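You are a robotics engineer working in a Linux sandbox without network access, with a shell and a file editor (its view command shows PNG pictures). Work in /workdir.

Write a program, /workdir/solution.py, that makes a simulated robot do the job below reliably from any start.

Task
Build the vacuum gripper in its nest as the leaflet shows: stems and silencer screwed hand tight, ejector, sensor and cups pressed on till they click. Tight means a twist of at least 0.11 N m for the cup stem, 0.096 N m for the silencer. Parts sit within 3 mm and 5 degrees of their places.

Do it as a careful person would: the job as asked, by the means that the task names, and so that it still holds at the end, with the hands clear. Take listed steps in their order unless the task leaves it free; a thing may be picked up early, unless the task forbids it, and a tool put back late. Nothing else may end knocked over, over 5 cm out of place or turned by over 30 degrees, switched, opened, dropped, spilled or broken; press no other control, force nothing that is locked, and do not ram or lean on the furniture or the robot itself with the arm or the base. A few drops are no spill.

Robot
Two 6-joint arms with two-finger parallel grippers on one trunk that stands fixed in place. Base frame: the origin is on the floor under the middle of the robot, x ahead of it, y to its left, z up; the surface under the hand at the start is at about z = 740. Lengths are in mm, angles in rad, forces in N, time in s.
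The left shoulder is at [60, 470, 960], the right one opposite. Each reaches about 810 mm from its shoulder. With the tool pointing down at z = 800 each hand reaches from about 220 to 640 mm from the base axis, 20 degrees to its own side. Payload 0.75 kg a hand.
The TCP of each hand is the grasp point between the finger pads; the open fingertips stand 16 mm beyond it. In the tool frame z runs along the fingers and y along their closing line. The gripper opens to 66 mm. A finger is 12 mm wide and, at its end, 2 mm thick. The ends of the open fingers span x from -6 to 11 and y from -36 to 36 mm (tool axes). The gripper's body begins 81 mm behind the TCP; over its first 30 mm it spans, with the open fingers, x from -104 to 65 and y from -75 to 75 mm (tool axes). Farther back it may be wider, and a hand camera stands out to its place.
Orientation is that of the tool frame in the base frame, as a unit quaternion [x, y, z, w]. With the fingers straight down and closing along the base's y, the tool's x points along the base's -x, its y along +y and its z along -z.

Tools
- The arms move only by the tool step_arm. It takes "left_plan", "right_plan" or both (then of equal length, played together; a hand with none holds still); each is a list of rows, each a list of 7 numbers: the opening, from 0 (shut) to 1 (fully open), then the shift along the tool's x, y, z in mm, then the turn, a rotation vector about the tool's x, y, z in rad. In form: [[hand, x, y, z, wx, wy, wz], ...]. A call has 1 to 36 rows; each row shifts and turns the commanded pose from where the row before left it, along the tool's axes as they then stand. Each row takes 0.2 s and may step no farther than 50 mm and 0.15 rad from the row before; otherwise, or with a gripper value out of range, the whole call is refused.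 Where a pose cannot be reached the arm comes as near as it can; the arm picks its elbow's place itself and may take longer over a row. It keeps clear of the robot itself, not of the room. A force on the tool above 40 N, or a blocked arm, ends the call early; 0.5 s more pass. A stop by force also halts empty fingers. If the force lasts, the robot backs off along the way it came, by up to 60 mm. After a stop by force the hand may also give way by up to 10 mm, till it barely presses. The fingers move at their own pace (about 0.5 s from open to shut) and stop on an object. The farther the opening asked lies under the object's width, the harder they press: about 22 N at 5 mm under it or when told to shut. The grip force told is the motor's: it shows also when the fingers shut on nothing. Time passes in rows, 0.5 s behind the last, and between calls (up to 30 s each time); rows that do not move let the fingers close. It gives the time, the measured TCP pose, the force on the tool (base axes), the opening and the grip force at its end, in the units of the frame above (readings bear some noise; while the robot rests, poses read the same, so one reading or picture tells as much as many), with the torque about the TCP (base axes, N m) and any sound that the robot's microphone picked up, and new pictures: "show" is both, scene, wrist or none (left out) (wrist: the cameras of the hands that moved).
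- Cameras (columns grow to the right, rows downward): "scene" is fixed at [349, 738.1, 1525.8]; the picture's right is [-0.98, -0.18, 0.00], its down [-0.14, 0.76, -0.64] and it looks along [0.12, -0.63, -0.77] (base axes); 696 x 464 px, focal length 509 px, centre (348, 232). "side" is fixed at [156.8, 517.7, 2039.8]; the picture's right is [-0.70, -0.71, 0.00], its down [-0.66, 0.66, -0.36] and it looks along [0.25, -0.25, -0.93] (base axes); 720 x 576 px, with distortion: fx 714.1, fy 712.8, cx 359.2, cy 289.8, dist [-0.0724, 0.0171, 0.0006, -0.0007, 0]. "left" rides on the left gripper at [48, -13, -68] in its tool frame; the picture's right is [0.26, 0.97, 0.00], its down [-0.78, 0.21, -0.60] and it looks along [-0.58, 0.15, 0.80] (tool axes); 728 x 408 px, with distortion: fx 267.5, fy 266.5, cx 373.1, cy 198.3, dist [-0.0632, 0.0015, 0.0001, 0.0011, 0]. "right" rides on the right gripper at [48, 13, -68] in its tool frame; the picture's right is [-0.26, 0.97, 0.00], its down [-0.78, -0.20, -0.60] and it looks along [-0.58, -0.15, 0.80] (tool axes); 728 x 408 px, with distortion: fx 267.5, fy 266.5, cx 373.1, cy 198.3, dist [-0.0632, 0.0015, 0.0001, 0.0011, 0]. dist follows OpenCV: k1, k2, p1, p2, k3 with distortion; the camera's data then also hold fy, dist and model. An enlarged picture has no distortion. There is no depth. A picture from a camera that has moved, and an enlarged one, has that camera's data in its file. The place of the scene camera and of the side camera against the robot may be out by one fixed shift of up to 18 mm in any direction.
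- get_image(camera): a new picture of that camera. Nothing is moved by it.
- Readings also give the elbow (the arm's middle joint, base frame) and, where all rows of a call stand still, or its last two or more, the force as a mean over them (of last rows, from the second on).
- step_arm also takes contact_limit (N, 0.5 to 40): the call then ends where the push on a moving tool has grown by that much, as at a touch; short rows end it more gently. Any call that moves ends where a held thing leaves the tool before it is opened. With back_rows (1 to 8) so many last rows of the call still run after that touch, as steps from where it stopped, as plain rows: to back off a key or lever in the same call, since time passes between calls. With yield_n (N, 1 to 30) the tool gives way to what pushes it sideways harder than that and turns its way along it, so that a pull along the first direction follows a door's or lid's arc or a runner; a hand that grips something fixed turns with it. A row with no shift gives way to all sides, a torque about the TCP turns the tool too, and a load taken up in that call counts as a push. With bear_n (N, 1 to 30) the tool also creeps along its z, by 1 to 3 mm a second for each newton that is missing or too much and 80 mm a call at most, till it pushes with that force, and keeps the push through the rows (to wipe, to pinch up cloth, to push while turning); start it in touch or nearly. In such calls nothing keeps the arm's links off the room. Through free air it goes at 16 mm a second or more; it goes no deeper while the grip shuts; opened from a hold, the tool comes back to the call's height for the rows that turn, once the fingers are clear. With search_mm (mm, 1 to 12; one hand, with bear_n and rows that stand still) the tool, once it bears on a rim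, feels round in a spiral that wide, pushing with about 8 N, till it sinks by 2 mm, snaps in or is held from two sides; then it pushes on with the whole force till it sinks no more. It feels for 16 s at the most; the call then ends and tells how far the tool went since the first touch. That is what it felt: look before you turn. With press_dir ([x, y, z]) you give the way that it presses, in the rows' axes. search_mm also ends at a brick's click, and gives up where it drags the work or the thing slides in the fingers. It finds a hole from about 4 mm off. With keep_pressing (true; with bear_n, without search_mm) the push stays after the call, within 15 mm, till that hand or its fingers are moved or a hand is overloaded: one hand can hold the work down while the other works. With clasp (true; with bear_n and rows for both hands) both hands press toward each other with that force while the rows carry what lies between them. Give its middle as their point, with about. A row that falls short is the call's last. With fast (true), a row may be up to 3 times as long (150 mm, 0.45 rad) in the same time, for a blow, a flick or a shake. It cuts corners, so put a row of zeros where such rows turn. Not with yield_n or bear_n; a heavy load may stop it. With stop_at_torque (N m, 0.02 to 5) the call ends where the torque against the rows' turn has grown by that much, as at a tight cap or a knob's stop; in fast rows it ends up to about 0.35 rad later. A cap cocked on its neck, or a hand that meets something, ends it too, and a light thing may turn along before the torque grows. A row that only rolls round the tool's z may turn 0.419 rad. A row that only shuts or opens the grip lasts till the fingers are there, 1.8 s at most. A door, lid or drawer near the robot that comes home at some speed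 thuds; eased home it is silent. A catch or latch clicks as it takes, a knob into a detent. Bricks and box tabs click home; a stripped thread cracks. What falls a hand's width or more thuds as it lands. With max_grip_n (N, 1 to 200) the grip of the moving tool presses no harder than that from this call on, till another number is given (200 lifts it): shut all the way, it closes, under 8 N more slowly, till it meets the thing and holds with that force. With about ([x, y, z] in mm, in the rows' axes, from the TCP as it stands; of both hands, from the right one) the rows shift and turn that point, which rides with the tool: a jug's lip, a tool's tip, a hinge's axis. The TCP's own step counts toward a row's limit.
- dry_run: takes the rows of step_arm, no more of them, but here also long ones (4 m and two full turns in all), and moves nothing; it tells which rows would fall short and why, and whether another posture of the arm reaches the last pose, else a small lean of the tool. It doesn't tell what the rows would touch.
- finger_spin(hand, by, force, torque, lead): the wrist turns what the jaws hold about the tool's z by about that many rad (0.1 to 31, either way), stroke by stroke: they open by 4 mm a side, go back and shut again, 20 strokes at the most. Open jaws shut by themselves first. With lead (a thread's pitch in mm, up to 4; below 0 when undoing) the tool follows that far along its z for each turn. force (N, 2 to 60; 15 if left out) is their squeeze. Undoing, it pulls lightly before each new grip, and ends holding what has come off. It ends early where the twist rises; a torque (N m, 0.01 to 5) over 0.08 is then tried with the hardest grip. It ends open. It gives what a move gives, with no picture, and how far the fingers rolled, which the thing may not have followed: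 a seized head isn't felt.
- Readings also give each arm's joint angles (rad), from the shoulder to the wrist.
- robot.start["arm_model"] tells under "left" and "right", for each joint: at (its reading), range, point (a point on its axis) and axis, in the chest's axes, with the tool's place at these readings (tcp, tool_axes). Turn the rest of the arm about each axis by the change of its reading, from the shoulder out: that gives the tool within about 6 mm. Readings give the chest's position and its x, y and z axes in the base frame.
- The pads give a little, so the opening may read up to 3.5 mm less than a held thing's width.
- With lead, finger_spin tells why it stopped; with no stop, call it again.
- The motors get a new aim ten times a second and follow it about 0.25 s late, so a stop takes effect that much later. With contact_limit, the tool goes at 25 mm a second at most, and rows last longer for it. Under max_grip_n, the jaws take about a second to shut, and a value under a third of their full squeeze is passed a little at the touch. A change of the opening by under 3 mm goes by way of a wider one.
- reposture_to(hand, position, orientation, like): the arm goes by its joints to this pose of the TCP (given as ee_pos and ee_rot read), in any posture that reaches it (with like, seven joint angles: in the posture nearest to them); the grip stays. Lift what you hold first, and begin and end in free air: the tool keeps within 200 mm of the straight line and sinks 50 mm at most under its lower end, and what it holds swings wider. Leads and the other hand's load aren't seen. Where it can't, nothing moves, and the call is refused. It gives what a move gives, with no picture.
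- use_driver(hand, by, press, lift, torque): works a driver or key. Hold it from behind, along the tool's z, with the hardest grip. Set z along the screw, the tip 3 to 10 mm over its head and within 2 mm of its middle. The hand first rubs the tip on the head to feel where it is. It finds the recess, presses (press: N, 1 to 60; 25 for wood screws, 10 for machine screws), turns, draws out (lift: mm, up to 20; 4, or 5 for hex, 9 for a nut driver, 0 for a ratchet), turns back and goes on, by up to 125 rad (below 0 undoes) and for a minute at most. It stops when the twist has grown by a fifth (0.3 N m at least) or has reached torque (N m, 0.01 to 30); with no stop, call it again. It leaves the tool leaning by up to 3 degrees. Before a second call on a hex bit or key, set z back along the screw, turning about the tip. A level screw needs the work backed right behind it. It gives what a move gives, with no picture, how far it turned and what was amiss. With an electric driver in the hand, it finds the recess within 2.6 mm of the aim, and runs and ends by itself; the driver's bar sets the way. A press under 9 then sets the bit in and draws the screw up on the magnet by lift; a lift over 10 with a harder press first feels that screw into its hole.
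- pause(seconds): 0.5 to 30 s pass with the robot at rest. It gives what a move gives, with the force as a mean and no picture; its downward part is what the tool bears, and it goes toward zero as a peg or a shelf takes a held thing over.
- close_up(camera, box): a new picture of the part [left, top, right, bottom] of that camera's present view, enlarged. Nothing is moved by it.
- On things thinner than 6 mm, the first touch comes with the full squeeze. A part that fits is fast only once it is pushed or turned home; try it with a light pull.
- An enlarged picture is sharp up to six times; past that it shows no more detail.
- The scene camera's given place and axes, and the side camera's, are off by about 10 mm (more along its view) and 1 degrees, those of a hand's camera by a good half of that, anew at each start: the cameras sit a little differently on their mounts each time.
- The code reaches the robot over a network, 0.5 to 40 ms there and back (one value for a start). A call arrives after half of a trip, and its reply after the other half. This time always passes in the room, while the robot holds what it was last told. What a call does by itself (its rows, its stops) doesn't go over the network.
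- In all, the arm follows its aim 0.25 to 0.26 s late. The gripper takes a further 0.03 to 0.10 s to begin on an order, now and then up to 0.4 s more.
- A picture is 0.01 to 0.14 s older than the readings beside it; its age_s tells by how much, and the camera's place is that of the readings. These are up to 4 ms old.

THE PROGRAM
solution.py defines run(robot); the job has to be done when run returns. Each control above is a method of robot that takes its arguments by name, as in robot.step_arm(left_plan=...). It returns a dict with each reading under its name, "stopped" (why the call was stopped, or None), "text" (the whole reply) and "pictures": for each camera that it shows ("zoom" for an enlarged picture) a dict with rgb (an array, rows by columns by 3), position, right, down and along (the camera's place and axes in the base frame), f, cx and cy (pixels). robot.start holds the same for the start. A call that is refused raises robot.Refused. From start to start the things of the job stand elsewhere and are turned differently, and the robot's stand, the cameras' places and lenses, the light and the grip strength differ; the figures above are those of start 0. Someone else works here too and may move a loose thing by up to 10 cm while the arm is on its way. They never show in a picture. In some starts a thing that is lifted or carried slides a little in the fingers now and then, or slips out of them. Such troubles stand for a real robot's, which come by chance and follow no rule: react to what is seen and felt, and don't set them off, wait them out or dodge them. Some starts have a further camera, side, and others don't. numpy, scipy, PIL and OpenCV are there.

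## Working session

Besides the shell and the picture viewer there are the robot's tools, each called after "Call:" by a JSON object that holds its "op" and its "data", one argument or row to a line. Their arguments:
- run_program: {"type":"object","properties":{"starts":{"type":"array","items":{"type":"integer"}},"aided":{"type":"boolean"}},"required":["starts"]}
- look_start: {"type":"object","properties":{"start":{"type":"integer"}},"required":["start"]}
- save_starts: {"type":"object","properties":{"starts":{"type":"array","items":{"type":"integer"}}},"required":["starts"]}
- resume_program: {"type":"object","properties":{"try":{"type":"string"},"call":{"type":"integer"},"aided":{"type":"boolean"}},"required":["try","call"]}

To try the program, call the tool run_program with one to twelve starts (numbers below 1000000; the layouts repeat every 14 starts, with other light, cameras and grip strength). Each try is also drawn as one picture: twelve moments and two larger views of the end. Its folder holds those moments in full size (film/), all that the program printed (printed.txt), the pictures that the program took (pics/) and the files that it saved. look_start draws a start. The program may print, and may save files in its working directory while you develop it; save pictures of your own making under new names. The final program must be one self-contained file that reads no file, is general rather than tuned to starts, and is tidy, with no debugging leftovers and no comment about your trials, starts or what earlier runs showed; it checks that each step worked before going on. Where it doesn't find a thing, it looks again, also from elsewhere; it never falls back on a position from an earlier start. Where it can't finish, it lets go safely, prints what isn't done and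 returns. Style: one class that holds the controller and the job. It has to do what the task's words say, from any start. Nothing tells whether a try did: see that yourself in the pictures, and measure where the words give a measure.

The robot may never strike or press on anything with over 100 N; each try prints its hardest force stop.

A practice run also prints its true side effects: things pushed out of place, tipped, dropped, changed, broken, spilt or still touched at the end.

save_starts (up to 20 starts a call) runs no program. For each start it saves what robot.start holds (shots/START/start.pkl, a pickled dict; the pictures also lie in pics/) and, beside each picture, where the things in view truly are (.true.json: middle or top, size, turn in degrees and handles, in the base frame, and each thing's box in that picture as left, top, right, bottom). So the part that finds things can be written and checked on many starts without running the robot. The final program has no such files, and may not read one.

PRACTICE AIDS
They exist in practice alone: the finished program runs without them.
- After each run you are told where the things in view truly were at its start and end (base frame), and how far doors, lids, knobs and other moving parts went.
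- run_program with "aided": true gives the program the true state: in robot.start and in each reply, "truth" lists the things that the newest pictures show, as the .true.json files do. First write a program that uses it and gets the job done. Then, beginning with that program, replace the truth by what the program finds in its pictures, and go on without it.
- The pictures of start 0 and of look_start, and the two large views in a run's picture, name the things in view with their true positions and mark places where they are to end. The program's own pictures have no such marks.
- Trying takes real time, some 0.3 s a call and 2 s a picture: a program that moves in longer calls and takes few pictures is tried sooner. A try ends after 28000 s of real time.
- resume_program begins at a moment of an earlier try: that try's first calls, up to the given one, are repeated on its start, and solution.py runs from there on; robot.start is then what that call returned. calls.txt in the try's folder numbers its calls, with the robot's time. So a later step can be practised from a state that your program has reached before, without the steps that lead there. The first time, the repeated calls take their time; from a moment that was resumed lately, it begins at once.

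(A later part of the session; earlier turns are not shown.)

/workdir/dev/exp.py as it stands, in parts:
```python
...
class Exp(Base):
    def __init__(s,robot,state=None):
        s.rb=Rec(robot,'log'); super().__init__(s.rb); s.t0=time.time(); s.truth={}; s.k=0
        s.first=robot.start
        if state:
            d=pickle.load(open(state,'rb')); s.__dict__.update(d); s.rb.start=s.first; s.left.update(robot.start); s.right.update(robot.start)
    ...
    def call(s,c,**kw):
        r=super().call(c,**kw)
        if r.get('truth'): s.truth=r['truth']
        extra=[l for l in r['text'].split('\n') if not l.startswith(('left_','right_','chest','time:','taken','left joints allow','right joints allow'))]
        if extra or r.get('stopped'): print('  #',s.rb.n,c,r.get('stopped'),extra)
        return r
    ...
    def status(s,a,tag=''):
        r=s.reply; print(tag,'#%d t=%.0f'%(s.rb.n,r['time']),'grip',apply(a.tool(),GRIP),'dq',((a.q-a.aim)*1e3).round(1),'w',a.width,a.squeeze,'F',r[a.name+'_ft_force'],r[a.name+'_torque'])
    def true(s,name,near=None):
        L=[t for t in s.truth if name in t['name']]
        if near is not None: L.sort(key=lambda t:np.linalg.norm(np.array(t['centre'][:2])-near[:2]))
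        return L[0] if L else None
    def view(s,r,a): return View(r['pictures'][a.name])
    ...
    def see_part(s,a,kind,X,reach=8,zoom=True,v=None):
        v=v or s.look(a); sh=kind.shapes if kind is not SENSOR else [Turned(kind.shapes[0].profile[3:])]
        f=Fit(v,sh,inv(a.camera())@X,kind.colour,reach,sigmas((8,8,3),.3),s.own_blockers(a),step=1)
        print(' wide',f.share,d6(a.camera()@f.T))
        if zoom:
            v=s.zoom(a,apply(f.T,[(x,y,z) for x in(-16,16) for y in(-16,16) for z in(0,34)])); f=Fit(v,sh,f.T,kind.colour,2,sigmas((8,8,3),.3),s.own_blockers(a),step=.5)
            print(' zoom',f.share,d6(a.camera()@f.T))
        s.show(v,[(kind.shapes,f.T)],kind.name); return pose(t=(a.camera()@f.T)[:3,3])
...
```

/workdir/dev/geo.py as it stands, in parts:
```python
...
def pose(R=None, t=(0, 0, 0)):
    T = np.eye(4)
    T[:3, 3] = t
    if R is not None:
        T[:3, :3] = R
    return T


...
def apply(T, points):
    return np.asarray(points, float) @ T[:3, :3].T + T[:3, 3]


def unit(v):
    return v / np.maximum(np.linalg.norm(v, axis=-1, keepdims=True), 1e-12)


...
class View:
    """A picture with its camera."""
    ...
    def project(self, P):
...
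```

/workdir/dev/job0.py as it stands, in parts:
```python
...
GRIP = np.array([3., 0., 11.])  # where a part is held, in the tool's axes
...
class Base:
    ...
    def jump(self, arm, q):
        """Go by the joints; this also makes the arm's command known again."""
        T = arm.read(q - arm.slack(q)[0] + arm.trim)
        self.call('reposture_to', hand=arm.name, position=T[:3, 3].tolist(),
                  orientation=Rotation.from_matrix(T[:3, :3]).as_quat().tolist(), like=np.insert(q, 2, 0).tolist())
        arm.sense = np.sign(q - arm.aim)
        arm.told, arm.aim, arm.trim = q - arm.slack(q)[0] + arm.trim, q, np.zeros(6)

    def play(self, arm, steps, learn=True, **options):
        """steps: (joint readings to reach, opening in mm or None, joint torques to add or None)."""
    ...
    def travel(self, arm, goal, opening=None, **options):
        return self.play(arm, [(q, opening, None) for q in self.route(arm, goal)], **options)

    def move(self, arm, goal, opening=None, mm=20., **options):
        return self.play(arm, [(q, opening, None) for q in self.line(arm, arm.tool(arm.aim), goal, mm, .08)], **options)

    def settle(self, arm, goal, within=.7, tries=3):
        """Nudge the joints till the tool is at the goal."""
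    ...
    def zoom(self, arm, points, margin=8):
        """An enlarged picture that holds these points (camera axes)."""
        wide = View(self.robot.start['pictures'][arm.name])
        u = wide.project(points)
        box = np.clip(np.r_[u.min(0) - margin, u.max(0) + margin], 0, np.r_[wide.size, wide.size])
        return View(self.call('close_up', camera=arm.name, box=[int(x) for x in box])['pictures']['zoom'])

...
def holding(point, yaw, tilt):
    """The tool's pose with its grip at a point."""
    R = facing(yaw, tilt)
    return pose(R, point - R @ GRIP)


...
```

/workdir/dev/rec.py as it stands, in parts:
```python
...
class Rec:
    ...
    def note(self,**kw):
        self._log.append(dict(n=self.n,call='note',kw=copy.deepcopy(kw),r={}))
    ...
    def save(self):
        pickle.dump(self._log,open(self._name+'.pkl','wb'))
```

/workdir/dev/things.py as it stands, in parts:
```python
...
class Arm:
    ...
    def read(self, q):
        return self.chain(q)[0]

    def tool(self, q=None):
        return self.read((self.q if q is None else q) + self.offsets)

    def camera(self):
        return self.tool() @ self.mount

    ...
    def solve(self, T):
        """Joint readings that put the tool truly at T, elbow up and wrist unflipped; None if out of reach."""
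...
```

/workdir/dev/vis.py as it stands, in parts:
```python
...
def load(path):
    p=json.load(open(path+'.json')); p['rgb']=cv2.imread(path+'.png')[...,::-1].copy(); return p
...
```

```bash
cd /workdir; cat dev/exp.py; cat dev/rec.py; cat dev/t1.py; cat dev/mont.py; ls runs/007_start0 runs/007_start0/*/ | head -100
```

```text
"""development helpers"""
import pickle,time
from job0 import *
from rec import Rec
from t1 import draw
np.set_printoptions(precision=2,suppress=True,linewidth=200)
def d6(T): x=untwist(T); return np.r_[x[:3],x[3:]/DEG]
class Exp(Base):
    def __init__(s,robot,state=None):
        s.rb=Rec(robot,'log'); super().__init__(s.rb); s.t0=time.time(); s.truth={}; s.k=0
        s.first=robot.start
        if state:
            d=pickle.load(open(state,'rb')); s.__dict__.update(d); s.rb.start=s.first; s.left.update(robot.start); s.right.update(robot.start)
    def checkpoint(s,name):
        pickle.dump({k:v for k,v in s.__dict__.items() if k not in('rb','robot','t0','reply')},open(name+'.pkl','wb')); print('CHECKPOINT',name,'call',s.rb.n)
    def call(s,c,**kw):
        r=super().call(c,**kw)
        if r.get('truth'): s.truth=r['truth']
        extra=[l for l in r['text'].split('\n') if not l.startswith(('left_','right_','chest','time:','taken','left joints allow','right joints allow'))]
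        if extra or r.get('stopped'): print('  #',s.rb.n,c,r.get('stopped'),extra)
        return r
    def show(s,v,items,name,k=1,blockers=()):
        im=None
        for sh,T in items: im=draw(v,sh,T,im,k=k,blockers=blockers)
        s.k+=1; cv2.imwrite('o%02d_%s.png'%(s.k,name),im)
    def status(s,a,tag=''):
        r=s.reply; print(tag,'#%d t=%.0f'%(s.rb.n,r['time']),'grip',apply(a.tool(),GRIP),'dq',((a.q-a.aim)*1e3).round(1),'w',a.width,a.squeeze,'F',r[a.name+'_ft_force'],r[a.name+'_torque'])
    def true(s,name,near=None):
        L=[t for t in s.truth if name in t['name']]
        if near is not None: L.sort(key=lambda t:np.linalg.norm(np.array(t['centre'][:2])-near[:2]))
        return L[0] if L else None
    def view(s,r,a): return View(r['pictures'][a.name])
    def calib(s,a,c):
        a.frame=pose(t=(*c[:2],794.))
        for k,(dx,dy,z,dyaw,tl) in enumerate([(-110,60,960,0,0),(-50,70,870,40,12),(-40,-20,880,-45,25),(10,-50,880,5,35)] if a is s.left else [(-150,-160,930,0,10),(-130,-100,890,35,30),(-110,-130,900,-30,30)]):
            p=np.array([c[0]+dx,c[1]+dy,z]); 
            while a.solve(holding(p,bearing(a,p)+dyaw*DEG,tl*DEG)) is None or a.solve(holding(p,bearing(a,p)+dyaw*DEG,tl*DEG))[2]<.6: p[:2]-=unit(p[:2]-a.shoulder[:2])*10
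            G=holding(p,bearing(a,p)+dyaw*DEG,tl*DEG)
            if k==0:
                s.jump(a,a.solve(G)); v=s.look(a); f=s.see_fingers(a,v); print('fingers',f.share,d6(a.mount@inv(a.drawn_mount)))
                best=max((Fit(v,FRAME,inv(a.camera())@shifted(a.frame,(x,y,0)),'blue',25,sigmas(20,4),s.own_blockers(a)) for x in(-20,20) for y in(-20,20)),key=lambda f:f.count)
                a.sights.append((a.q,best.T,root_of(best.weight,sigmas(.6,.15)))); f=best
            else:
                v=s.view(s.travel(a,G,show='wrist'),a); s.status(a); f=s.see_frame(a,v,12,sigmas(10,3))
            print('frame',f.share,f.count,d6(inv(a.frame)@a.camera()@f.T)); a.calibrate(); print('  ',a.offsets/DEG,d6(a.frame),d6(inv(a.frame)@a.camera()@f.T))
    def see_part(s,a,kind,X,reach=8,zoom=True,v=None):
        v=v or s.look(a); sh=kind.shapes if kind is not SENSOR else [Turned(kind.shapes[0].profile[3:])]
        f=Fit(v,sh,inv(a.camera())@X,kind.colour,reach,sigmas((8,8,3),.3),s.own_blockers(a),step=1)
        print(' wide',f.share,d6(a.camera()@f.T))
        if zoom:
            v=s.zoom(a,apply(f.T,[(x,y,z) for x in(-16,16) for y in(-16,16) for z in(0,34)])); f=Fit(v,sh,f.T,kind.colour,2,sigmas((8,8,3),.3),s.own_blockers(a),step=.5)
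            print(' zoom',f.share,d6(a.camera()@f.T))
        s.show(v,[(kind.shapes,f.T)],kind.name); return pose(t=(a.camera()@f.T)[:3,3])
    def in_hand(s,a,kind,H,doubt=sigmas(3,5)):
        T=inv(a.mount)@H; v=s.zoom(a,apply(T,[(x,y,z) for x in(-20,20) for y in(-20,20) for z in(-12,36)]))
        f=Fit(v,kind.shapes,T,kind.colour,3,doubt,s.own_blockers(a),step=.5); s.show(v,[(kind.shapes,f.T)],'held',blockers=s.own_blockers(a))
        print(' in hand',f.share,f.count,d6(inv(H)@a.mount@f.T)); return a.mount@f.T
    def pick(s,a,kind,p,yaw,tilt):
        X=pose(t=(*p[:2],758.)); G=lambda dz:holding(X[:3,3]+UP*(kind.grip+dz),yaw,tilt); wide=2*kind.radius+14
        v=s.view(s.travel(a,G(45),opening=50,show='wrist'),a); s.status(a,'above'); X=s.see_part(a,kind,X,v=v,reach=12)
        s.move(a,G(30),opening=wide); s.settle(a,G(30)); s.status(a,'settled'); s.move(a,G(0),mm=10); s.status(a,'down'); s.settle(a,G(0),1.); s.status(a,'settled')
        H=inv(a.tool())@X
        s.play(a,[(a.aim,0,None)]*2); s.status(a,'shut')
        s.move(a,G(18),mm=6); s.status(a,'lift'); s.move(a,G(60))
        return s.in_hand(a,kind,H)
    def align(s,a,kind,H,xy,yaw,gap,seat=0):
        def goal(gap):
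            P=pose(t=apply(a.frame,(*xy,seat+kind.spigot+gap))); T=P@inv(H); now=np.arctan2(T[1,1],T[0,1])-np.pi/2
            return turned(T,P[:3,3],UP*(yaw-now))
        s.travel(a,goal(gap+15))
        for g in(gap,gap):
            s.move(a,goal(g)); s.settle(a,goal(g)); v=s.look(a); bl=placed(kind.shapes,inv(a.mount)@H)
            f=s.see_frame(a,v,blockers=bl); F=a.camera()@f.T; print(' frame',f.share,f.count,d6(inv(a.frame)@F)); a.frame=F
            P=inv(F)@a.tool()@H; print(' part in frame',apply(P,(0,0,-kind.spigot))-[*xy,seat],P[:2,2]/DEG, s.true(kind.name,F[:3,3]+[*xy,0]))
        s.show(v,[(FRAME,f.T)],'align',blockers=bl+s.own_blockers(a)); s.settle(a,goal(gap)); return goal
    def press(s,a,point,force): 
        J=a.jacobian(a.aim+a.offsets,point); return J[:3].T@np.array(force)/1000
"""Development only: wraps the robot and records every call."""
import pickle, os, time, copy, numpy as np, cv2
class Rec:
    def __init__(self, robot, name):
        self._r=robot; self.start=robot.start; self.Refused=robot.Refused
        self._log=[]; self._name=name; self.n=0
        self._add('start',{},robot.start)
    def _add(self,name,kw,r):
        q={k:v for k,v in r.items() if k!='pictures'}
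        q['pictures']={c:{k:v for k,v in p.items() if k!='rgb'} for c,p in (r.get('pictures') or {}).items()}
        self._log.append(dict(n=self.n,call=name,kw=copy.deepcopy(kw),r=q))
    def note(self,**kw):
        self._log.append(dict(n=self.n,call='note',kw=copy.deepcopy(kw),r={}))
    def __getattr__(self,name):
        f=getattr(self._r,name)
        def g(**kw):
            self.n+=1
            try: r=f(**kw)
            except self.Refused as e:
                self._log.append(dict(n=self.n,call=name,kw=kw,r={'refused':str(e)})); raise
            self._add(name,kw,r); return r
        return g
    def save(self):
        pickle.dump(self._log,open(self._name+'.pkl','wb'))
import sys,time,pickle,json; sys.path.insert(0,'dev')
from things import *
from mont import mont
np.set_printoptions(precision=2,suppress=True,linewidth=200)
def draw(v,shapes,T,im=None,col=(0,255,255),k=1,blockers=()):
    if im is None: im=cv2.resize(v.rgb.astype(np.uint8)[...,::-1],None,fx=k,fy=k,interpolation=cv2.INTER_CUBIC)
    P=apply(T,outline(shapes,inv(T)[:3,3],1.)[0])
    for u in v.project(P[v.shows(P,blockers)]): cv2.circle(im,tuple(np.round((u+.5)*k-.5).astype(int)),0,col,-1)
    return im
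if __name__=='__main__':
  I=[]
  for i in range(14):
    s=pickle.load(open(f'shots/{i}/start.pkl','rb'))
    for h in('left','right'):
        a=Arm(h,s); q=a.solve(a.tool()); assert abs(q-a.q).max()<.003,(q,a.q)
        v=View(s['pictures'][h]); sh=fingers(a.width); t=time.time()
        f=Fit(v,sh,inv(a.mount),'dark',14,sigmas(6,.7),step=.7)
        print(i,h,untwist(inv(f.T)@inv(a.mount))[:3],np.degrees(untwist(inv(f.T)@inv(a.mount))[3:]),'%.2f %d %.2f'%(f.share,f.count,time.time()-t))
        if i<3:
            im=draw(v,sh,f.T); g=np.stack(np.meshgrid(np.arange(0,728,5),np.arange(0,408,5)),-1).reshape(-1,2)
            for u in g[~v.shows(v.rays(g)*300,placed(sh+knuckles(a.width),f.T),-1)]: im[u[1],u[0]]=(0,0,255)
            I.append(im)
  mont(I,'view/m.png',2)
import sys,cv2,numpy as np,os
def mont(I,out,cols=2,w=None,labels=None):
    I=[cv2.imread(x) if isinstance(x,str) else x for x in I]
    w=w or max(i.shape[1] for i in I)
    I=[cv2.resize(i,(w,int(i.shape[0]*w/i.shape[1])),interpolation=cv2.INTER_AREA) for i in I]
    if labels:
        for i,l in zip(I,labels): cv2.putText(i,l,(4,14),0,0.45,(0,255,255),1,cv2.LINE_AA)
    rows=[]
    for k in range(0,len(I),cols):
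        L=I[k:k+cols]; h=max(i.shape[0] for i in L); r=np.zeros((h,w*cols,3),np.uint8)
        for j,i in enumerate(L): r[:i.shape[0],j*w:(j+1)*w]=i
        rows.append(r)
    cv2.imwrite(out,np.vstack(rows))
if __name__=='__main__':
    cols=int(sys.argv[1]); w=int(sys.argv[2]); f=sys.argv[3:]
    mont(f,'/workdir/view/m.png',cols,w,[os.path.basename(x)[:-4] for x in f])
runs/007_start0:
aligned.pkl
cal.pkl
calls.txt
down.pkl
film
film.png
log.pkl
o01_silencer.png
o02_held.png
o03_align.png
o04_held.png
picked.pkl
pics
printed.txt
solution.py

runs/007_start0/film/:
00_0s.png
01_7s.png
02_13s.png
03_19s.png
04_25s.png
05_31s.png
06_31s.png
07_36s.png
08_72s.png
09_102s.png
10_151s.png
11_151s.png

runs/007_start0/pics/:
000_left.json
000_left.png
000_right.json
000_right.png
000_scene.json
000_scene.png
000_side.json
000_side.png
003_left.json
003_left.png
004_zoom.json
004_zoom.png
005_left.json
005_left.png
007_left.json
007_left.png
008_left.json
008_left.png
010_left.json
010_left.png
011_zoom.json
011_zoom.png
018_zoom.json
018_zoom.png
025_left.json
025_left.png
031_left.json
031_left.png
040_zoom.json
040_zoom.png
043_left.json
043_left.png
044_zoom.json
044_zoom.png
047_left.json
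047_left.png
048_zoom.json
048_zoom.png
051_left.json
051_left.png
052_zoom.json
052_zoom.png
```

```bash
cd /workdir; python3 dev/mont.py 2 700 runs/007_start0/o0*.png; cat runs/007_start0/printed.txt | head -90
```

```text
  # 4 close_up None ['2.90 times; it has an f, cx and cy of its own']
fingers 0.9138755980861244 [ 7.66  4.89 -5.8  -0.48 -0.24 -0.56]
frame 0.9722222222222222 745 [13.18 -0.13  4.34 -0.56 -2.51  2.92]
   [ 0.03 -0.34  0.45  1.05  2.14 -0.03] [519.51 154.15 793.16   0.     0.     3.01] [ 0.02 -0.01 -0.05 -0.02 -0.04 -0.  ]
 #5 t=7 grip [473.25 220.48 870.51] dq [-0.9 -1.6  0.3  3.3  3.7 -3.1] w 65.9 0.1 F [-0.4, -1.1, 3.3] [0.09, 0.19, 0.07]
frame 0.9697802197802198 660 [-0.86 -6.17  1.47 -0.59 -0.26 -0.05]
   [-0.07 -0.02 -0.15  1.21  2.5  -3.29] [516.58 146.33 793.81   0.     0.    -0.04] [-0.17 -0.17  0.01  0.02 -0.03  0.03]
 #6 t=11 grip [484.16 130.47 880.12] dq [ 0.2 -2.3  2.9 -4.2 -3.8 -0.1] w 65.9 0.1 F [0.5, -0.9, 3.3] [0.15, 0.07, -0.1]
frame 0.9282051282051282 408 [-2.34 -0.59 -0.26  0.23  0.43 -0.18]
   [-0.02 -0.64  0.57  1.3   2.22 -3.91] [513.33 146.07 795.34   0.     0.    -0.67] [-0.35  0.07  0.37  0.22  0.03  0.01]
 #7 t=14 grip [533.66  99.95 880.59] dq [-0.5 -2.3  2.5  3.8 -2.2 -0.2] w 65.9 0.2 F [0.4, 0.0, 3.2] [0.08, 0.18, 0.06]
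frame 0.9315068493150684 223 [ 0.4   1.33  1.89 -0.2   0.15 -0.28]
   [ 0.   -0.17  0.    1.35  2.31 -3.77] [515.06 144.8  794.71   0.     0.    -0.52] [-0.08  0.91  1.16 -0.29  0.19 -0.27]
CHECKPOINT cal call 7
above #8 t=17 grip [531.4  378.02 815.82] dq [-1.9 -2.6  5.3 -1.9 -2.5  4.3] w 49.9 0.0 F [1.2, -0.6, 3.2] [0.04, 0.11, -0.06]
 wide 0.5567010309278351 [528.56 377.44 760.48   0.    -0.     0.  ]
  # 9 close_up None ['3.32 times; it has an f, cx and cy of its own']
 zoom 0.4948453608247423 [528.86 377.63 761.93   0.06   0.02   0.  ]
settled #10 t=18 grip [528.95 378.06 804.52] dq [-1.1  0.9 -0.2  0.1 -0.5  4.9] w 31.0 0.1 F [0.5, -0.3, 2.8] [0.08, 0.15, -0.04]
down #11 t=19 grip [528.49 377.93 775.  ] dq [-0.8 -1.4  2.2  0.4 -1.   4.7] w 31.0 0.0 F [1.4, -0.4, 3.2] [0.07, 0.16, 0.01]
settled #11 t=19 grip [528.49 377.93 775.  ] dq [-0.8 -1.4  2.2  0.4 -1.   4.7] w 31.0 0.0 F [1.4, -0.4, 3.2] [0.07, 0.16, 0.01]
shut #12 t=20 grip [528.17 378.05 774.39] dq [-0.1 -0.1  2.2 -1.7 -0.5  8. ] w 16.6 22.2 F [-2.6, 0.2, 4.6] [-0.07, -0.08, 0.03]
lift #13 t=21 grip [529.7  377.42 792.78] dq [ -0.1   6.9 -12.5   0.2  12.3   6.7] w 16.6 21.6 F [3.1, -1.1, -4.8] [0.02, -0.18, -0.04]
  # 15 close_up None ['2.07 times; it has an f, cx and cy of its own']
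 in hand 0.5301204819277109 103 [-1.62 -0.31  2.55 -0.38  5.2  -0.04]
CHECKPOINT picked call 15
 frame 0.9325396825396826 485 [ 0.33 -0.24  0.94  0.12  0.04  0.05]
 part in frame [-2.   -2.23  4.03] [-0.02  0.24] {'name': 'silencer', 'centre': [526.0, 145.0, 813.0], 'size': [21.0, 18.0, 37.0], 'yaw': -131.0, 'tilt': 5, 'foot_top_z': [793.0, 832.0]}
 frame 0.9603174603174603 515 [-0.02 -0.25 -0.11  0.05 -0.03 -0.01]
 part in frame [1.56 1.54 4.06] [-0.27  0.17] {'name': 'silencer', 'centre': [529.0, 149.0, 813.0], 'size': [21.0, 18.0, 37.0], 'yaw': -130.0, 'tilt': 5, 'foot_top_z': [793.0, 832.0]}
CHECKPOINT aligned call 29
gap 1 #30 t=34 grip [515.92 143.38 816.8 ] dq [ 1.1 -6.1  2.5  1.3 -2.8 -1.8] w 16.6 22.0 F [-5.1, 3.2, 10.5] [-0.07, 0.03, 0.07]
gap -2 #31 t=35 grip [516.06 143.26 816.8 ] dq [ 1.2 -9.7 -1.1  1.2  4.2 -3.8] w 16.5 21.9 F [-1.0, 1.1, 12.5] [0.15, 0.24, 0.02]
gap -5 #32 t=36 grip [516.81 142.46 816.35] dq [  1.7 -12.5  -4.4   0.9   5.9  -3.6] w 16.5 22.1 F [-3.3, 3.2, 14.3] [0.2, 0.28, 0.06]
gap -8 #33 t=37 grip [517.89 142.06 815.84] dq [  1.  -14.7  -8.8   1.1   8.7  -3.9] w 16.5 22.1 F [-5.7, 4.5, 15.9] [0.16, 0.24, 0.02]
  # 34 close_up None ['1.99 times; it has an f, cx and cy of its own']
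 in hand 0.7619047619047619 171 [-0.02  0.19  1.86  0.74  1.19  0.09]
{'name': 'silencer', 'centre': [529.0, 145.0, 812.0], 'size': [21.0, 18.0, 37.0], 'yaw': -133.0, 'tilt': 3, 'foot_top_z': [793.0, 831.0]}
CHECKPOINT down call 34
  # 35 finger_spin the arm has no room for the strokes ['fingers rolled: 3.211', 'strokes: 5', 'stopped: the arm has no room for the strokes']
spun #35 t=72 grip [519.07 136.58 815.45] dq [   11.1     7.6   -50.4    -1.9    59.4 -2663.5] w 17.0 13.1 F [6.6, -5.5, 1.5] [0.14, 0.18, 0.03]
{'name': 'silencer', 'centre': [532.0, 141.0, 812.0], 'size': [21.0, 18.0, 37.0], 'yaw': 79.0, 'tilt': 1, 'foot_top_z': [794.0, 831.0]}
  # 37 close_up None ['1.96 times; it has an f, cx and cy of its own']
  # 38 finger_spin the arm has no room for the strokes ['fingers rolled: 0.052', 'strokes: 3', 'stopped: the arm has no room for the strokes']
spun #38 t=102 grip [516.7  134.29 810.49] dq [   21.1     6.1   -29.4   -21.     34.7 -3108.8] w 17.6 14.0 F [8.1, -6.8, 4.4] [0.04, 0.22, 0.19]
{'name': 'silencer', 'centre': [530.0, 136.0, 812.0], 'size': [21.0, 18.0, 37.0], 'yaw': 84.0, 'tilt': 1, 'foot_top_z': [794.0, 831.0]}
  # 40 close_up None ['1.96 times; it has an f, cx and cy of its own']
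  # 41 finger_spin the force on the tool changed by as much as was asked; the commanded pose is now the measured one ['stopped: the force on the tool changed by as much as was asked; the commanded pose is now the measured one', 'fingers rolled: 2.793', 'strokes: 2']
spun #41 t=151 grip [516.09 131.76 819.07] dq [   27.5    23.4   -94.2   -26.4   110.3 -3107.1] w 65.9 0.1 F [4.2, -2.7, -1.1] [-0.22, -0.12, -0.01]
{'name': 'silencer', 'centre': [523.0, 133.0, 812.0], 'size': [21.0, 18.0, 37.0], 'yaw': -58.0, 'tilt': 0, 'foot_top_z': [794.0, 831.0]}
  # 43 close_up None ['1.96 times; it has an f, cx and cy of its own']
146.64660239219666
```

View /workdir/view/m.png

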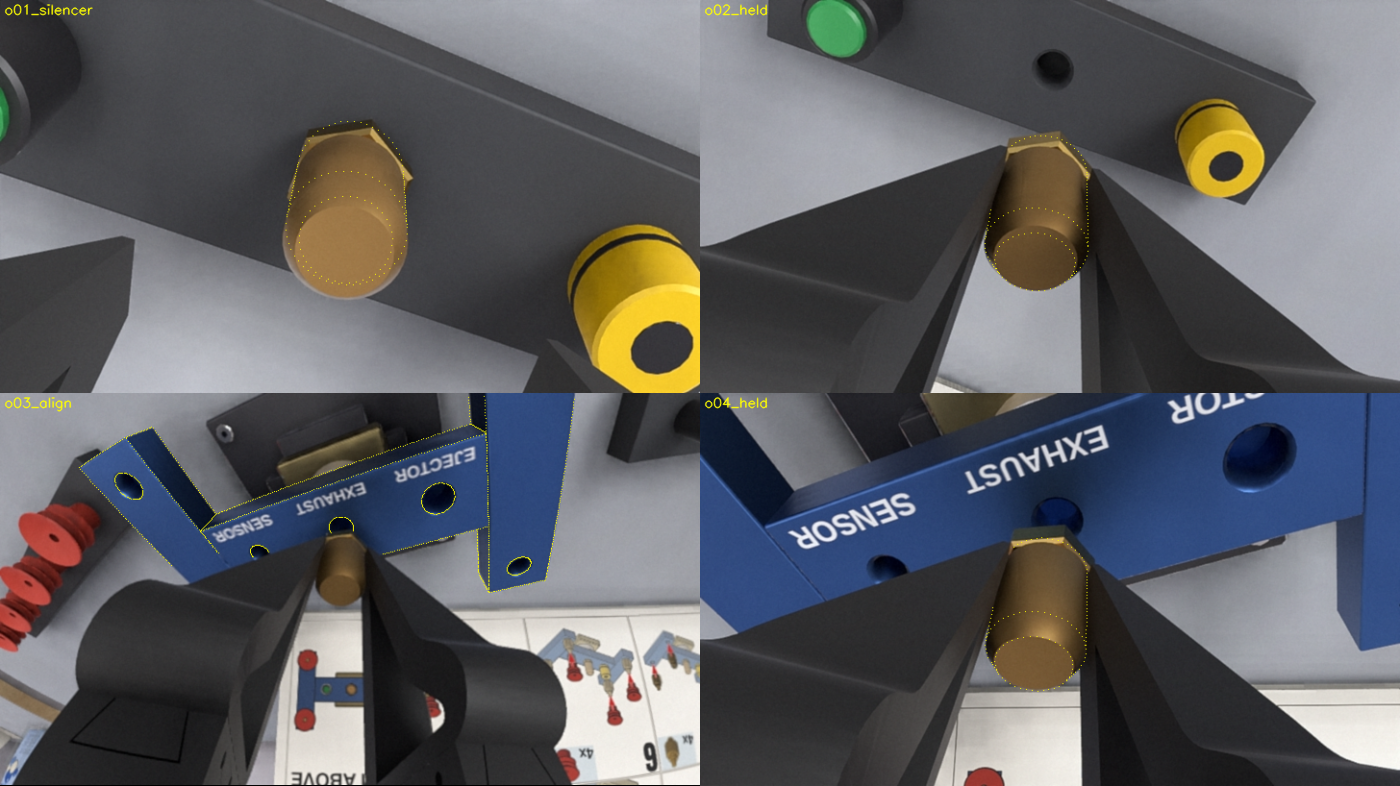

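View /workdir/start0/pics/000_scene.png

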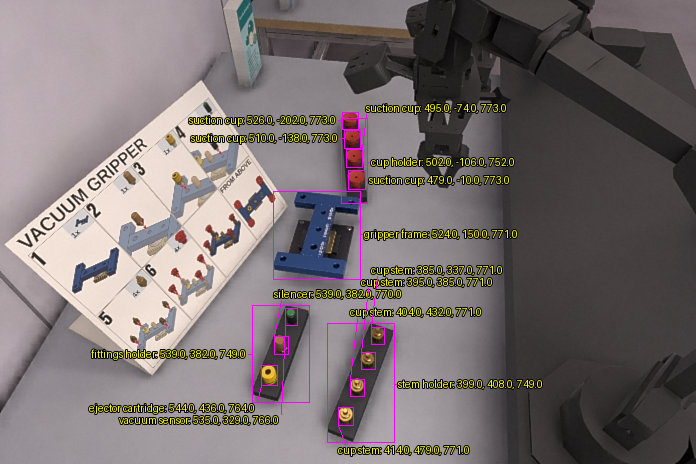

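```bash
cd /workdir; cat > solution.py <<'EOF'
import sys; sys.path.insert(0,'/workdir/dev')
from exp import *
def run(robot):
  e=Exp(robot,'/workdir/runs/007_start0/cal.pkl'); a=e.left; T0=e.first0=pickle.load(open('/workdir/runs/007_start0/log.pkl','rb'))[0]['r']['truth']
  tr=lambda n:np.array([t['centre'] for t in T0 if t['name']==n])
  S=pickle.load(open('/workdir/shots/0/start.pkl','rb')); e.rb.start=S
  scene=View(S['pictures']['scene'])
  def scene_zoom(p,r=60):
    u=scene.project(apply(inv(scene.place),p)); w=r*509/np.linalg.norm(p-scene.place[:3,3])
    e.call('close_up',camera='scene',box=[int(u[0]-w),int(u[1]-w*2/3),int(u[0]+w),int(u[1]+w*2/3)])
  try:
    c=tr('gripper frame')[0]
    for kind,name,i,yaw,tilt in((SILENCER,'silencer',0,0,0),(EJECTOR,'ejector cartridge',0,0,0),(SENSOR,'vacuum sensor',0,-10,0),(STEM,'cup stem',1,-10,0),(CUP,'suction cup',None,-45,35)):
        P=tr(name); p=P[i] if i is not None else P[P[:,1].argmax()]
        p=apply(a.frame,p-[*c[:2],794]); X=pose(t=(*p[:2],758.5)); yaw*=DEG; tilt*=DEG
        G=lambda dz,dy=0:holding(X[:3,3]+UP*(kind.grip+dz),yaw+dy,tilt); wide=2*kind.radius+14
        for dz,dy in((70,.6),(45,0)):
            v=e.view(e.travel(a,G(dz,dy),opening=55,show='wrist'),a); e.status(a,'above '+name); Y=e.see_part(a,kind,X,v=v,reach=8)
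            e.rb.note(kind=kind.name,cam=a.camera(),X=X,held=False)
        cam=a.camera()[:3,3]; d=Y[:3,3]+UP*20-cam; X=pose(t=cam+d*(778.5-cam[2])/d[2]-UP*20); print('X',X[:3,3])
        e.move(a,G(30),opening=wide); e.settle(a,G(30)); e.move(a,G(0),mm=10); e.settle(a,G(0),1.); e.status(a,'settled')
        H=inv(a.tool())@X
        def held():
            e.zoom(a,apply(inv(a.mount)@H,[(x,y,z) for x in(-20,20) for y in(-20,20) for z in(-12,36)])); e.rb.note(kind=kind.name,cam=a.camera(),mount=a.mount,H=H,held=True,width=a.width)
        held()
        e.play(a,[(a.aim,0,None)]*2); e.status(a,'shut'); held()
        e.move(a,G(18),mm=6); e.status(a,'lift'); e.move(a,G(70)); held()
        p=scene.place[:3,3]+scene.place[:3,2]*430+scene.place[:3,0]*-70; sight=unit(scene.place[:3,3]-p)
        z=unit(np.array([1,0,0])-sight*sight[0]); 
        for k,x in enumerate((sight,np.cross(z,sight))):
            R=np.c_[x,np.cross(z,x),z]
            if tilt: R=R@np.diag([-1,1,-1])@inv(H)[:3,:3]
            T=pose(R,p-R@GRIP); q=a.solve(T); print(q)
            if k==0: e.move(a,G(200),mm=45)
            e.jump(a,q); scene_zoom(p,52); print(e.true(name,p))
        e.jump(a,a.solve(holding(np.array([330,600,900.]),.4,0))); e.play(a,[(a.aim,55,None)]*2)
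  finally: e.rb.save(); print(time.time()-e.t0)
EOF
cat runs/007_start0/calls.txt | head -12; python3 - <<'EOF'
import pickle
L=pickle.load(open('/workdir/runs/007_start0/log.pkl','rb'))
for t in L[0]['r']['truth']: print(t)
EOF
```

```text
1 2.6 s reposture_to
2 3.8 s reposture_to
3 3.8 s get_image
4 3.9 s close_up
5 6.9 s step_arm
6 10.7 s step_arm
7 13.5 s step_arm
8 16.9 s step_arm
9 17.0 s close_up
10 17.9 s step_arm
11 19.0 s step_arm
12 20.1 s step_arm
{'name': 'silencer', 'centre': [539.0, 382.0, 770.0], 'size': [21.0, 18.0, 37.0], 'yaw': -95.0, 'tilt': 0, 'foot_top_z': [751.0, 788.0]}
{'name': 'ejector cartridge', 'centre': [544.0, 436.0, 764.0], 'size': [22.0, 22.0, 37.0], 'yaw': -95.0, 'tilt': 0, 'foot_top_z': [745.0, 782.0]}
{'name': 'vacuum sensor', 'centre': [535.0, 329.0, 766.0], 'size': [18.0, 18.0, 37.0], 'yaw': -95.0, 'tilt': 0, 'foot_top_z': [747.0, 784.0]}
{'name': 'cup stem', 'centre': [414.0, 479.0, 771.0], 'size': [22.0, 22.0, 41.0], 'yaw': -101.0, 'tilt': 0, 'foot_top_z': [750.0, 791.0]}
{'name': 'cup stem', 'centre': [404.0, 432.0, 771.0], 'size': [22.0, 22.0, 41.0], 'yaw': -101.0, 'tilt': 0, 'foot_top_z': [750.0, 791.0]}
{'name': 'cup stem', 'centre': [395.0, 385.0, 771.0], 'size': [22.0, 22.0, 41.0], 'yaw': -101.0, 'tilt': 0, 'foot_top_z': [750.0, 791.0]}
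{'name': 'cup stem', 'centre': [385.0, 337.0, 771.0], 'size': [22.0, 22.0, 41.0], 'yaw': -101.0, 'tilt': 0, 'foot_top_z': [750.0, 791.0]}
{'name': 'suction cup', 'centre': [479.0, -10.0, 773.0], 'size': [36.0, 36.0, 30.0], 'yaw': -76.0, 'tilt': 0, 'foot_top_z': [758.0, 787.0]}
{'name': 'suction cup', 'centre': [495.0, -74.0, 773.0], 'size': [36.0, 36.0, 30.0], 'yaw': -76.0, 'tilt': 0, 'foot_top_z': [758.0, 787.0]}
{'name': 'suction cup', 'centre': [510.0, -138.0, 773.0], 'size': [36.0, 36.0, 30.0], 'yaw': -76.0, 'tilt': 0, 'foot_top_z': [758.0, 787.0]}
{'name': 'suction cup', 'centre': [526.0, -202.0, 773.0], 'size': [36.0, 36.0, 30.0], 'yaw': -76.0, 'tilt': 0, 'foot_top_z': [758.0, 787.0]}
{'name': 'cup holder', 'centre': [502.0, -106.0, 752.0], 'size': [264.0, 42.0, 24.0], 'yaw': -76.0, 'tilt': 0, 'foot_top_z': [740.0, 764.0]}
{'name': 'gripper frame', 'centre': [524.0, 150.0, 771.0], 'size': [186.0, 128.0, 46.0], 'yaw': -90.0, 'tilt': 0, 'foot_top_z': [748.0, 794.0]}
{'name': 'stem holder', 'centre': [399.0, 408.0, 749.0], 'size': [192.0, 42.0, 18.0], 'yaw': -101.0, 'tilt': 0, 'foot_top_z': [740.0, 758.0]}
{'name': 'fittings holder', 'centre': [539.0, 382.0, 749.0], 'size': [162.0, 42.0, 18.0], 'yaw': -95.0, 'tilt': 0, 'foot_top_z': [740.0, 758.0]}
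```

Call:
{"op": "resume_program", "data": {
  "try": "007_start0",
  "call": 7,
  "aided": true
}}

```text
start 0: the program crashed; ended at 13 s after 0 calls; force stops 0; side effects: none; picture: runs/008_start0/film.png
truly, at the start (base frame, mm): silencer middle [539.0, 382.0, 770.0], turned -95.0 degrees; ejector cartridge middle [544.0, 436.0, 764.0], turned -95.0 degrees; vacuum sensor middle [535.0, 329.0, 766.0], turned -95.0 degrees; cup stem middle [414.0, 479.0, 771.0], turned -101.0 degrees; cup stem middle [404.0, 432.0, 771.0], turned -101.0 degrees; cup stem middle [395.0, 385.0, 771.0], turned -101.0 degrees; cup stem middle [385.0, 337.0, 771.0], turned -101.0 degrees; suction cup middle [479.0, -10.0, 773.0], turned -76.0 degrees; suction cup middle [495.0, -74.0, 773.0], turned -76.0 degrees; suction cup middle [510.0, -138.0, 773.0], turned -76.0 degrees; suction cup middle [526.0, -202.0, 773.0], turned -76.0 degrees; cup holder middle [502.0, -106.0, 752.0], turned -76.0 degrees; gripper frame middle [524.0, 150.0, 771.0], turned -90.0 degrees; stem holder middle [399.0, 408.0, 749.0], turned -101.0 degrees; fittings holder middle [539.0, 382.0, 749.0], turned -95.0 degrees
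truly, at the end (base frame, mm): silencer middle [539.0, 382.0, 770.0], turned -95.0 degrees; ejector cartridge middle [544.0, 436.0, 764.0], turned -95.0 degrees; vacuum sensor middle [535.0, 329.0, 766.0], turned -95.0 degrees; cup stem middle [414.0, 479.0, 771.0], turned -101.0 degrees; cup stem middle [404.0, 432.0, 771.0], turned -101.0 degrees; cup stem middle [395.0, 385.0, 771.0], turned -101.0 degrees; cup stem middle [385.0, 337.0, 771.0], turned -101.0 degrees; suction cup middle [479.0, -10.0, 773.0], turned -76.0 degrees; suction cup middle [495.0, -74.0, 773.0], turned -76.0 degrees; suction cup middle [510.0, -138.0, 773.0], turned -76.0 degrees; suction cup middle [526.0, -202.0, 773.0], turned -76.0 degrees; gripper frame middle [524.0, 150.0, 771.0], turned -90.0 degrees; cup holder middle [502.0, -106.0, 752.0], turned -76.0 degrees; leaflet middle [768.0, 229.0, 873.0], turned -108.0 degrees; fittings holder middle [539.0, 382.0, 749.0], turned -95.0 degrees; stem holder middle [399.0, 408.0, 749.0], turned -101.0 degrees
Traceback (most recent call last):
  File "solution.py", line 4, in run
    e=Exp(robot,'/workdir/runs/007_start0/cal.pkl'); a=e.left; T0=e.first0=pickle.load(open('/workdir/runs/007_start0/log.pkl','rb'))[0]['r']['truth']
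  File "/workdir/dev/exp.py", line 10, in __init__
    s.rb=Rec(robot,'log'); super().__init__(s.rb); s.t0=time.time(); s.truth={}; s.k=0
                           ~~~~~~~~~~~~~~~~^^^^^^
  File "/workdir/dev/job0.py", line 10, in __init__
    self.left, self.right = Arm('left', robot.start), Arm('right', robot.start)
                                                      ~~~^^^^^^^^^^^^^^^^^^^^^^
  File "/workdir/dev/things.py", line 67, in __init__
    self.drawn_mount = self.mount = inv(self.read(self.q)) @ View(start['pictures'][name]).place
                                                                  ~~~~~~~~~~~~~~~~~^^^^^^
KeyError: 'right'
```

```bash
cd /workdir; python3 - <<'EOF'
import re
s=open('dev/exp.py').read()
s=s.replace("s.rb=Rec(robot,'log'); super().__init__(s.rb); s.t0=time.time(); s.truth={}; s.k=0",
"s.rb=Rec(robot,'log'); s.t0=time.time(); s.truth={}; s.k=0; s.robot=s.rb; s.reply=robot.start\n        if not state: super().__init__(s.rb)")
open('dev/exp.py','w').write(s)
EOF
sed -n 8,16p dev/exp.py
```

```text
class Exp(Base):
    def __init__(s,robot,state=None):
        s.rb=Rec(robot,'log'); s.t0=time.time(); s.truth={}; s.k=0; s.robot=s.rb; s.reply=robot.start
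        if not state: super().__init__(s.rb)
        s.first=robot.start
        if state:
            d=pickle.load(open(state,'rb')); s.__dict__.update(d); s.rb.start=s.first; s.left.update(robot.start); s.right.update(robot.start)
    def checkpoint(s,name):
        pickle.dump({k:v for k,v in s.__dict__.items() if k not in('rb','robot','t0','reply')},open(name+'.pkl','wb')); print('CHECKPOINT',name,'call',s.rb.n)
```

Call:
{"op": "resume_program", "data": {
  "try": "007_start0",
  "call": 7,
  "aided": true
}}

```text
start 0: the program crashed; ended at 38 s after 23 calls; force stops 0; side effects: vg silencer is still touched; picture: runs/009_start0/film.png
truly, at the start (base frame, mm): silencer middle [539.0, 382.0, 770.0], turned -95.0 degrees; ejector cartridge middle [544.0, 436.0, 764.0], turned -95.0 degrees; vacuum sensor middle [535.0, 329.0, 766.0], turned -95.0 degrees; cup stem middle [414.0, 479.0, 771.0], turned -101.0 degrees; cup stem middle [404.0, 432.0, 771.0], turned -101.0 degrees; cup stem middle [395.0, 385.0, 771.0], turned -101.0 degrees; cup stem middle [385.0, 337.0, 771.0], turned -101.0 degrees; suction cup middle [479.0, -10.0, 773.0], turned -76.0 degrees; suction cup middle [495.0, -74.0, 773.0], turned -76.0 degrees; suction cup middle [510.0, -138.0, 773.0], turned -76.0 degrees; suction cup middle [526.0, -202.0, 773.0], turned -76.0 degrees; cup holder middle [502.0, -106.0, 752.0], turned -76.0 degrees; gripper frame middle [524.0, 150.0, 771.0], turned -90.0 degrees; stem holder middle [399.0, 408.0, 749.0], turned -101.0 degrees; fittings holder middle [539.0, 382.0, 749.0], turned -95.0 degrees
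truly, at the end (base frame, mm): silencer middle [475.0, 491.0, 1188.0], turned 121.0 degrees; ejector cartridge middle [543.0, 436.0, 764.0], turned -95.0 degrees; vacuum sensor middle [534.0, 329.0, 766.0], turned -95.0 degrees; cup stem middle [414.0, 479.0, 771.0], turned -101.0 degrees; cup stem middle [404.0, 432.0, 771.0], turned -101.0 degrees; cup stem middle [395.0, 385.0, 771.0], turned -101.0 degrees; cup stem middle [385.0, 337.0, 771.0], turned -101.0 degrees; suction cup middle [479.0, -10.0, 773.0], turned -76.0 degrees; suction cup middle [495.0, -74.0, 773.0], turned -76.0 degrees; suction cup middle [510.0, -138.0, 773.0], turned -76.0 degrees; suction cup middle [526.0, -202.0, 773.0], turned -76.0 degrees; cup holder middle [502.0, -106.0, 752.0], turned -76.0 degrees; stem holder middle [399.0, 408.0, 749.0], turned -101.0 degrees
74 377.75 758.5 ]
settled #11 t=26 grip [528.86 378.25 769.84] dq [-0.2  3.3  0.3 -0.7  5.5  1. ] w 31.0 0.1 F [10.1, -1.2, -4.3] [0.04, 0.17, 0.0]
  # 12 close_up None ['2.07 times; it has an f, cx and cy of its own']
shut #13 t=27 grip [529.76 377.83 772.95] dq [-0.2 -3.4  0.8  1.   6.2  0.1] w 16.6 21.3 F [7.7, -2.2, -0.1] [0.09, 0.05, -0.01]
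  # 14 close_up None ['2.07 times; it has an f, cx and cy of its own']
lift #15 t=28 grip [528.75 378.56 787.19] dq [-0.3  8.3 -6.5 -1.7 14.6 -0.5] w 16.6 22.4 F [1.2, -1.0, -5.6] [-0.06, -0.21, 0.04]
  # 17 close_up None ['2.07 times; it has an f, cx and cy of its own']
[ 0.12 -0.43  2.38 -2.68  0.62  0.29]
  # 20 close_up None ['5.66 times; it has an f, cx and cy of its own']
{'name': 'silencer', 'centre': [474.0, 485.0, 1200.0], 'size': [21.0, 18.0, 37.0], 'yaw': 94.0, 'tilt': 102, 'foot_top_z': [1183.0, 1217.0]}
[ 0.1  -0.43  2.38 -2.71  0.61 -1.26]
  # 22 close_up None ['5.66 times; it has an f, cx and cy of its own']
{'name': 'silencer', 'centre': [475.0, 491.0, 1188.0], 'size': [21.0, 18.0, 37.0], 'yaw': 121.0, 'tilt': 103, 'foot_top_z': [1171.0, 1206.0]}
37.430824518203735
Traceback (most recent call last):
  File "solution.py", line 36, in run
    e.jump(a,a.solve(holding(np.array([330,600,900.]),.4,0))); e.play(a,[(a.aim,55,None)]*2)
    ~~~~~~^^^^^^^^^^^^^^^^^^^^^^^^^^^^^^^^^^^^^^^^^^^^^^^^^^^
  File "/workdir/dev/job0.py", line 25, in jump
    self.call('reposture_to', hand=arm.name, position=T[:3, 3].tolist(),
    ~~~~~~~~~^^^^^^^^^^^^^^^^^^^^^^^^^^^^^^^^^^^^^^^^^^^^^^^^^^^^^^^^^^^
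  File "/workdir/dev/exp.py", line 18, in call
    r=super().call(c,**kw)
  File "/workdir/dev/job0.py", line 15, in call
    reply = getattr(self.robot, control)(**arguments)
  File "/workdir/dev/rec.py", line 18, in g
    try: r=f(**kw)
           ~^^^^^^
Refused: it found no way there; nothing moved
```

```bash
cd /workdir; ls runs/009_start0/pics runs/009_start0; python3 dev/mont.py 2 700 $(ls runs/009_start0/pics/*zoom.png | tail -4); head -30 runs/009_start0/printed.txt
```

```text
runs/009_start0:
calls.txt
film
film.png
log.pkl
o01_silencer.png
o02_silencer.png
pics
printed.txt
solution.py

runs/009_start0/pics:
010_left.json
010_left.png
011_left.json
011_left.png
013_zoom.json
013_zoom.png
014_left.json
014_left.png
015_zoom.json
015_zoom.png
024_zoom.json
024_zoom.png
026_zoom.json
026_zoom.png
030_zoom.json
030_zoom.png
034_zoom.json
034_zoom.png
036_zoom.json
036_zoom.png
above silencer #1 t=17 grip [532.04 377.56 840.54] dq [-1.2  2.8 -1.6 -1.4  1.9  5.6] w 55.0 0.0 F [1.2, 0.2, 2.5] [0.1, 0.14, -0.03]
 wide 0.3711340206185567 [530.62 376.27 758.74  -0.01   0.01   0.  ]
  # 2 close_up None ['3.46 times; it has an f, cx and cy of its own']
 zoom 0.4484536082474227 [530.28 377.08 761.33   0.15   0.09  -0.  ]
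above silencer #3 t=20 grip [531.42 375.73 816.73] dq [ 2.  -1.4  1.6  0.2  0.7  1.8] w 55.0 0.0 F [0.5, 0.6, 2.8] [0.09, 0.14, -0.02]
 wide 0.4639175257731959 [530.2  377.11 759.48  -0.01   0.01   0.  ]
  # 4 close_up None ['3.41 times; it has an f, cx and cy of its own']
 zoom 0.5257731958762887 [528.96 377.36 762.82   0.06   0.01   0.  ]
X [530.74 377.75 758.5 ]
settled #11 t=26 grip [528.86 378.25 769.84] dq [-0.2  3.3  0.3 -0.7  5.5  1. ] w 31.0 0.1 F [10.1, -1.2, -4.3] [0.04, 0.17, 0.0]
  # 12 close_up None ['2.07 times; it has an f, cx and cy of its own']
shut #13 t=27 grip [529.76 377.83 772.95] dq [-0.2 -3.4  0.8  1.   6.2  0.1] w 16.6 21.3 F [7.7, -2.2, -0.1] [0.09, 0.05, -0.01]
  # 14 close_up None ['2.07 times; it has an f, cx and cy of its own']
lift #15 t=28 grip [528.75 378.56 787.19] dq [-0.3  8.3 -6.5 -1.7 14.6 -0.5] w 16.6 22.4 F [1.2, -1.0, -5.6] [-0.06, -0.21, 0.04]
  # 17 close_up None ['2.07 times; it has an f, cx and cy of its own']
[ 0.12 -0.43  2.38 -2.68  0.62  0.29]
  # 20 close_up None ['5.66 times; it has an f, cx and cy of its own']
{'name': 'silencer', 'centre': [474.0, 485.0, 1200.0], 'size': [21.0, 18.0, 37.0], 'yaw': 94.0, 'tilt': 102, 'foot_top_z': [1183.0, 1217.0]}
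[ 0.1  -0.43  2.38 -2.71  0.61 -1.26]
  # 22 close_up None ['5.66 times; it has an f, cx and cy of its own']
{'name': 'silencer', 'centre': [475.0, 491.0, 1188.0], 'size': [21.0, 18.0, 37.0], 'yaw': 121.0, 'tilt': 103, 'foot_top_z': [1171.0, 1206.0]}
37.430824518203735
Traceback (most recent call last):
  File "solution.py", line 36, in run
    e.jump(a,a.solve(holding(np.array([330,600,900.]),.4,0))); e.play(a,[(a.aim,55,None)]*2)
    ~~~~~~^^^^^^^^^^^^^^^^^^^^^^^^^^^^^^^^^^^^^^^^^^^^^^^^^^^
```

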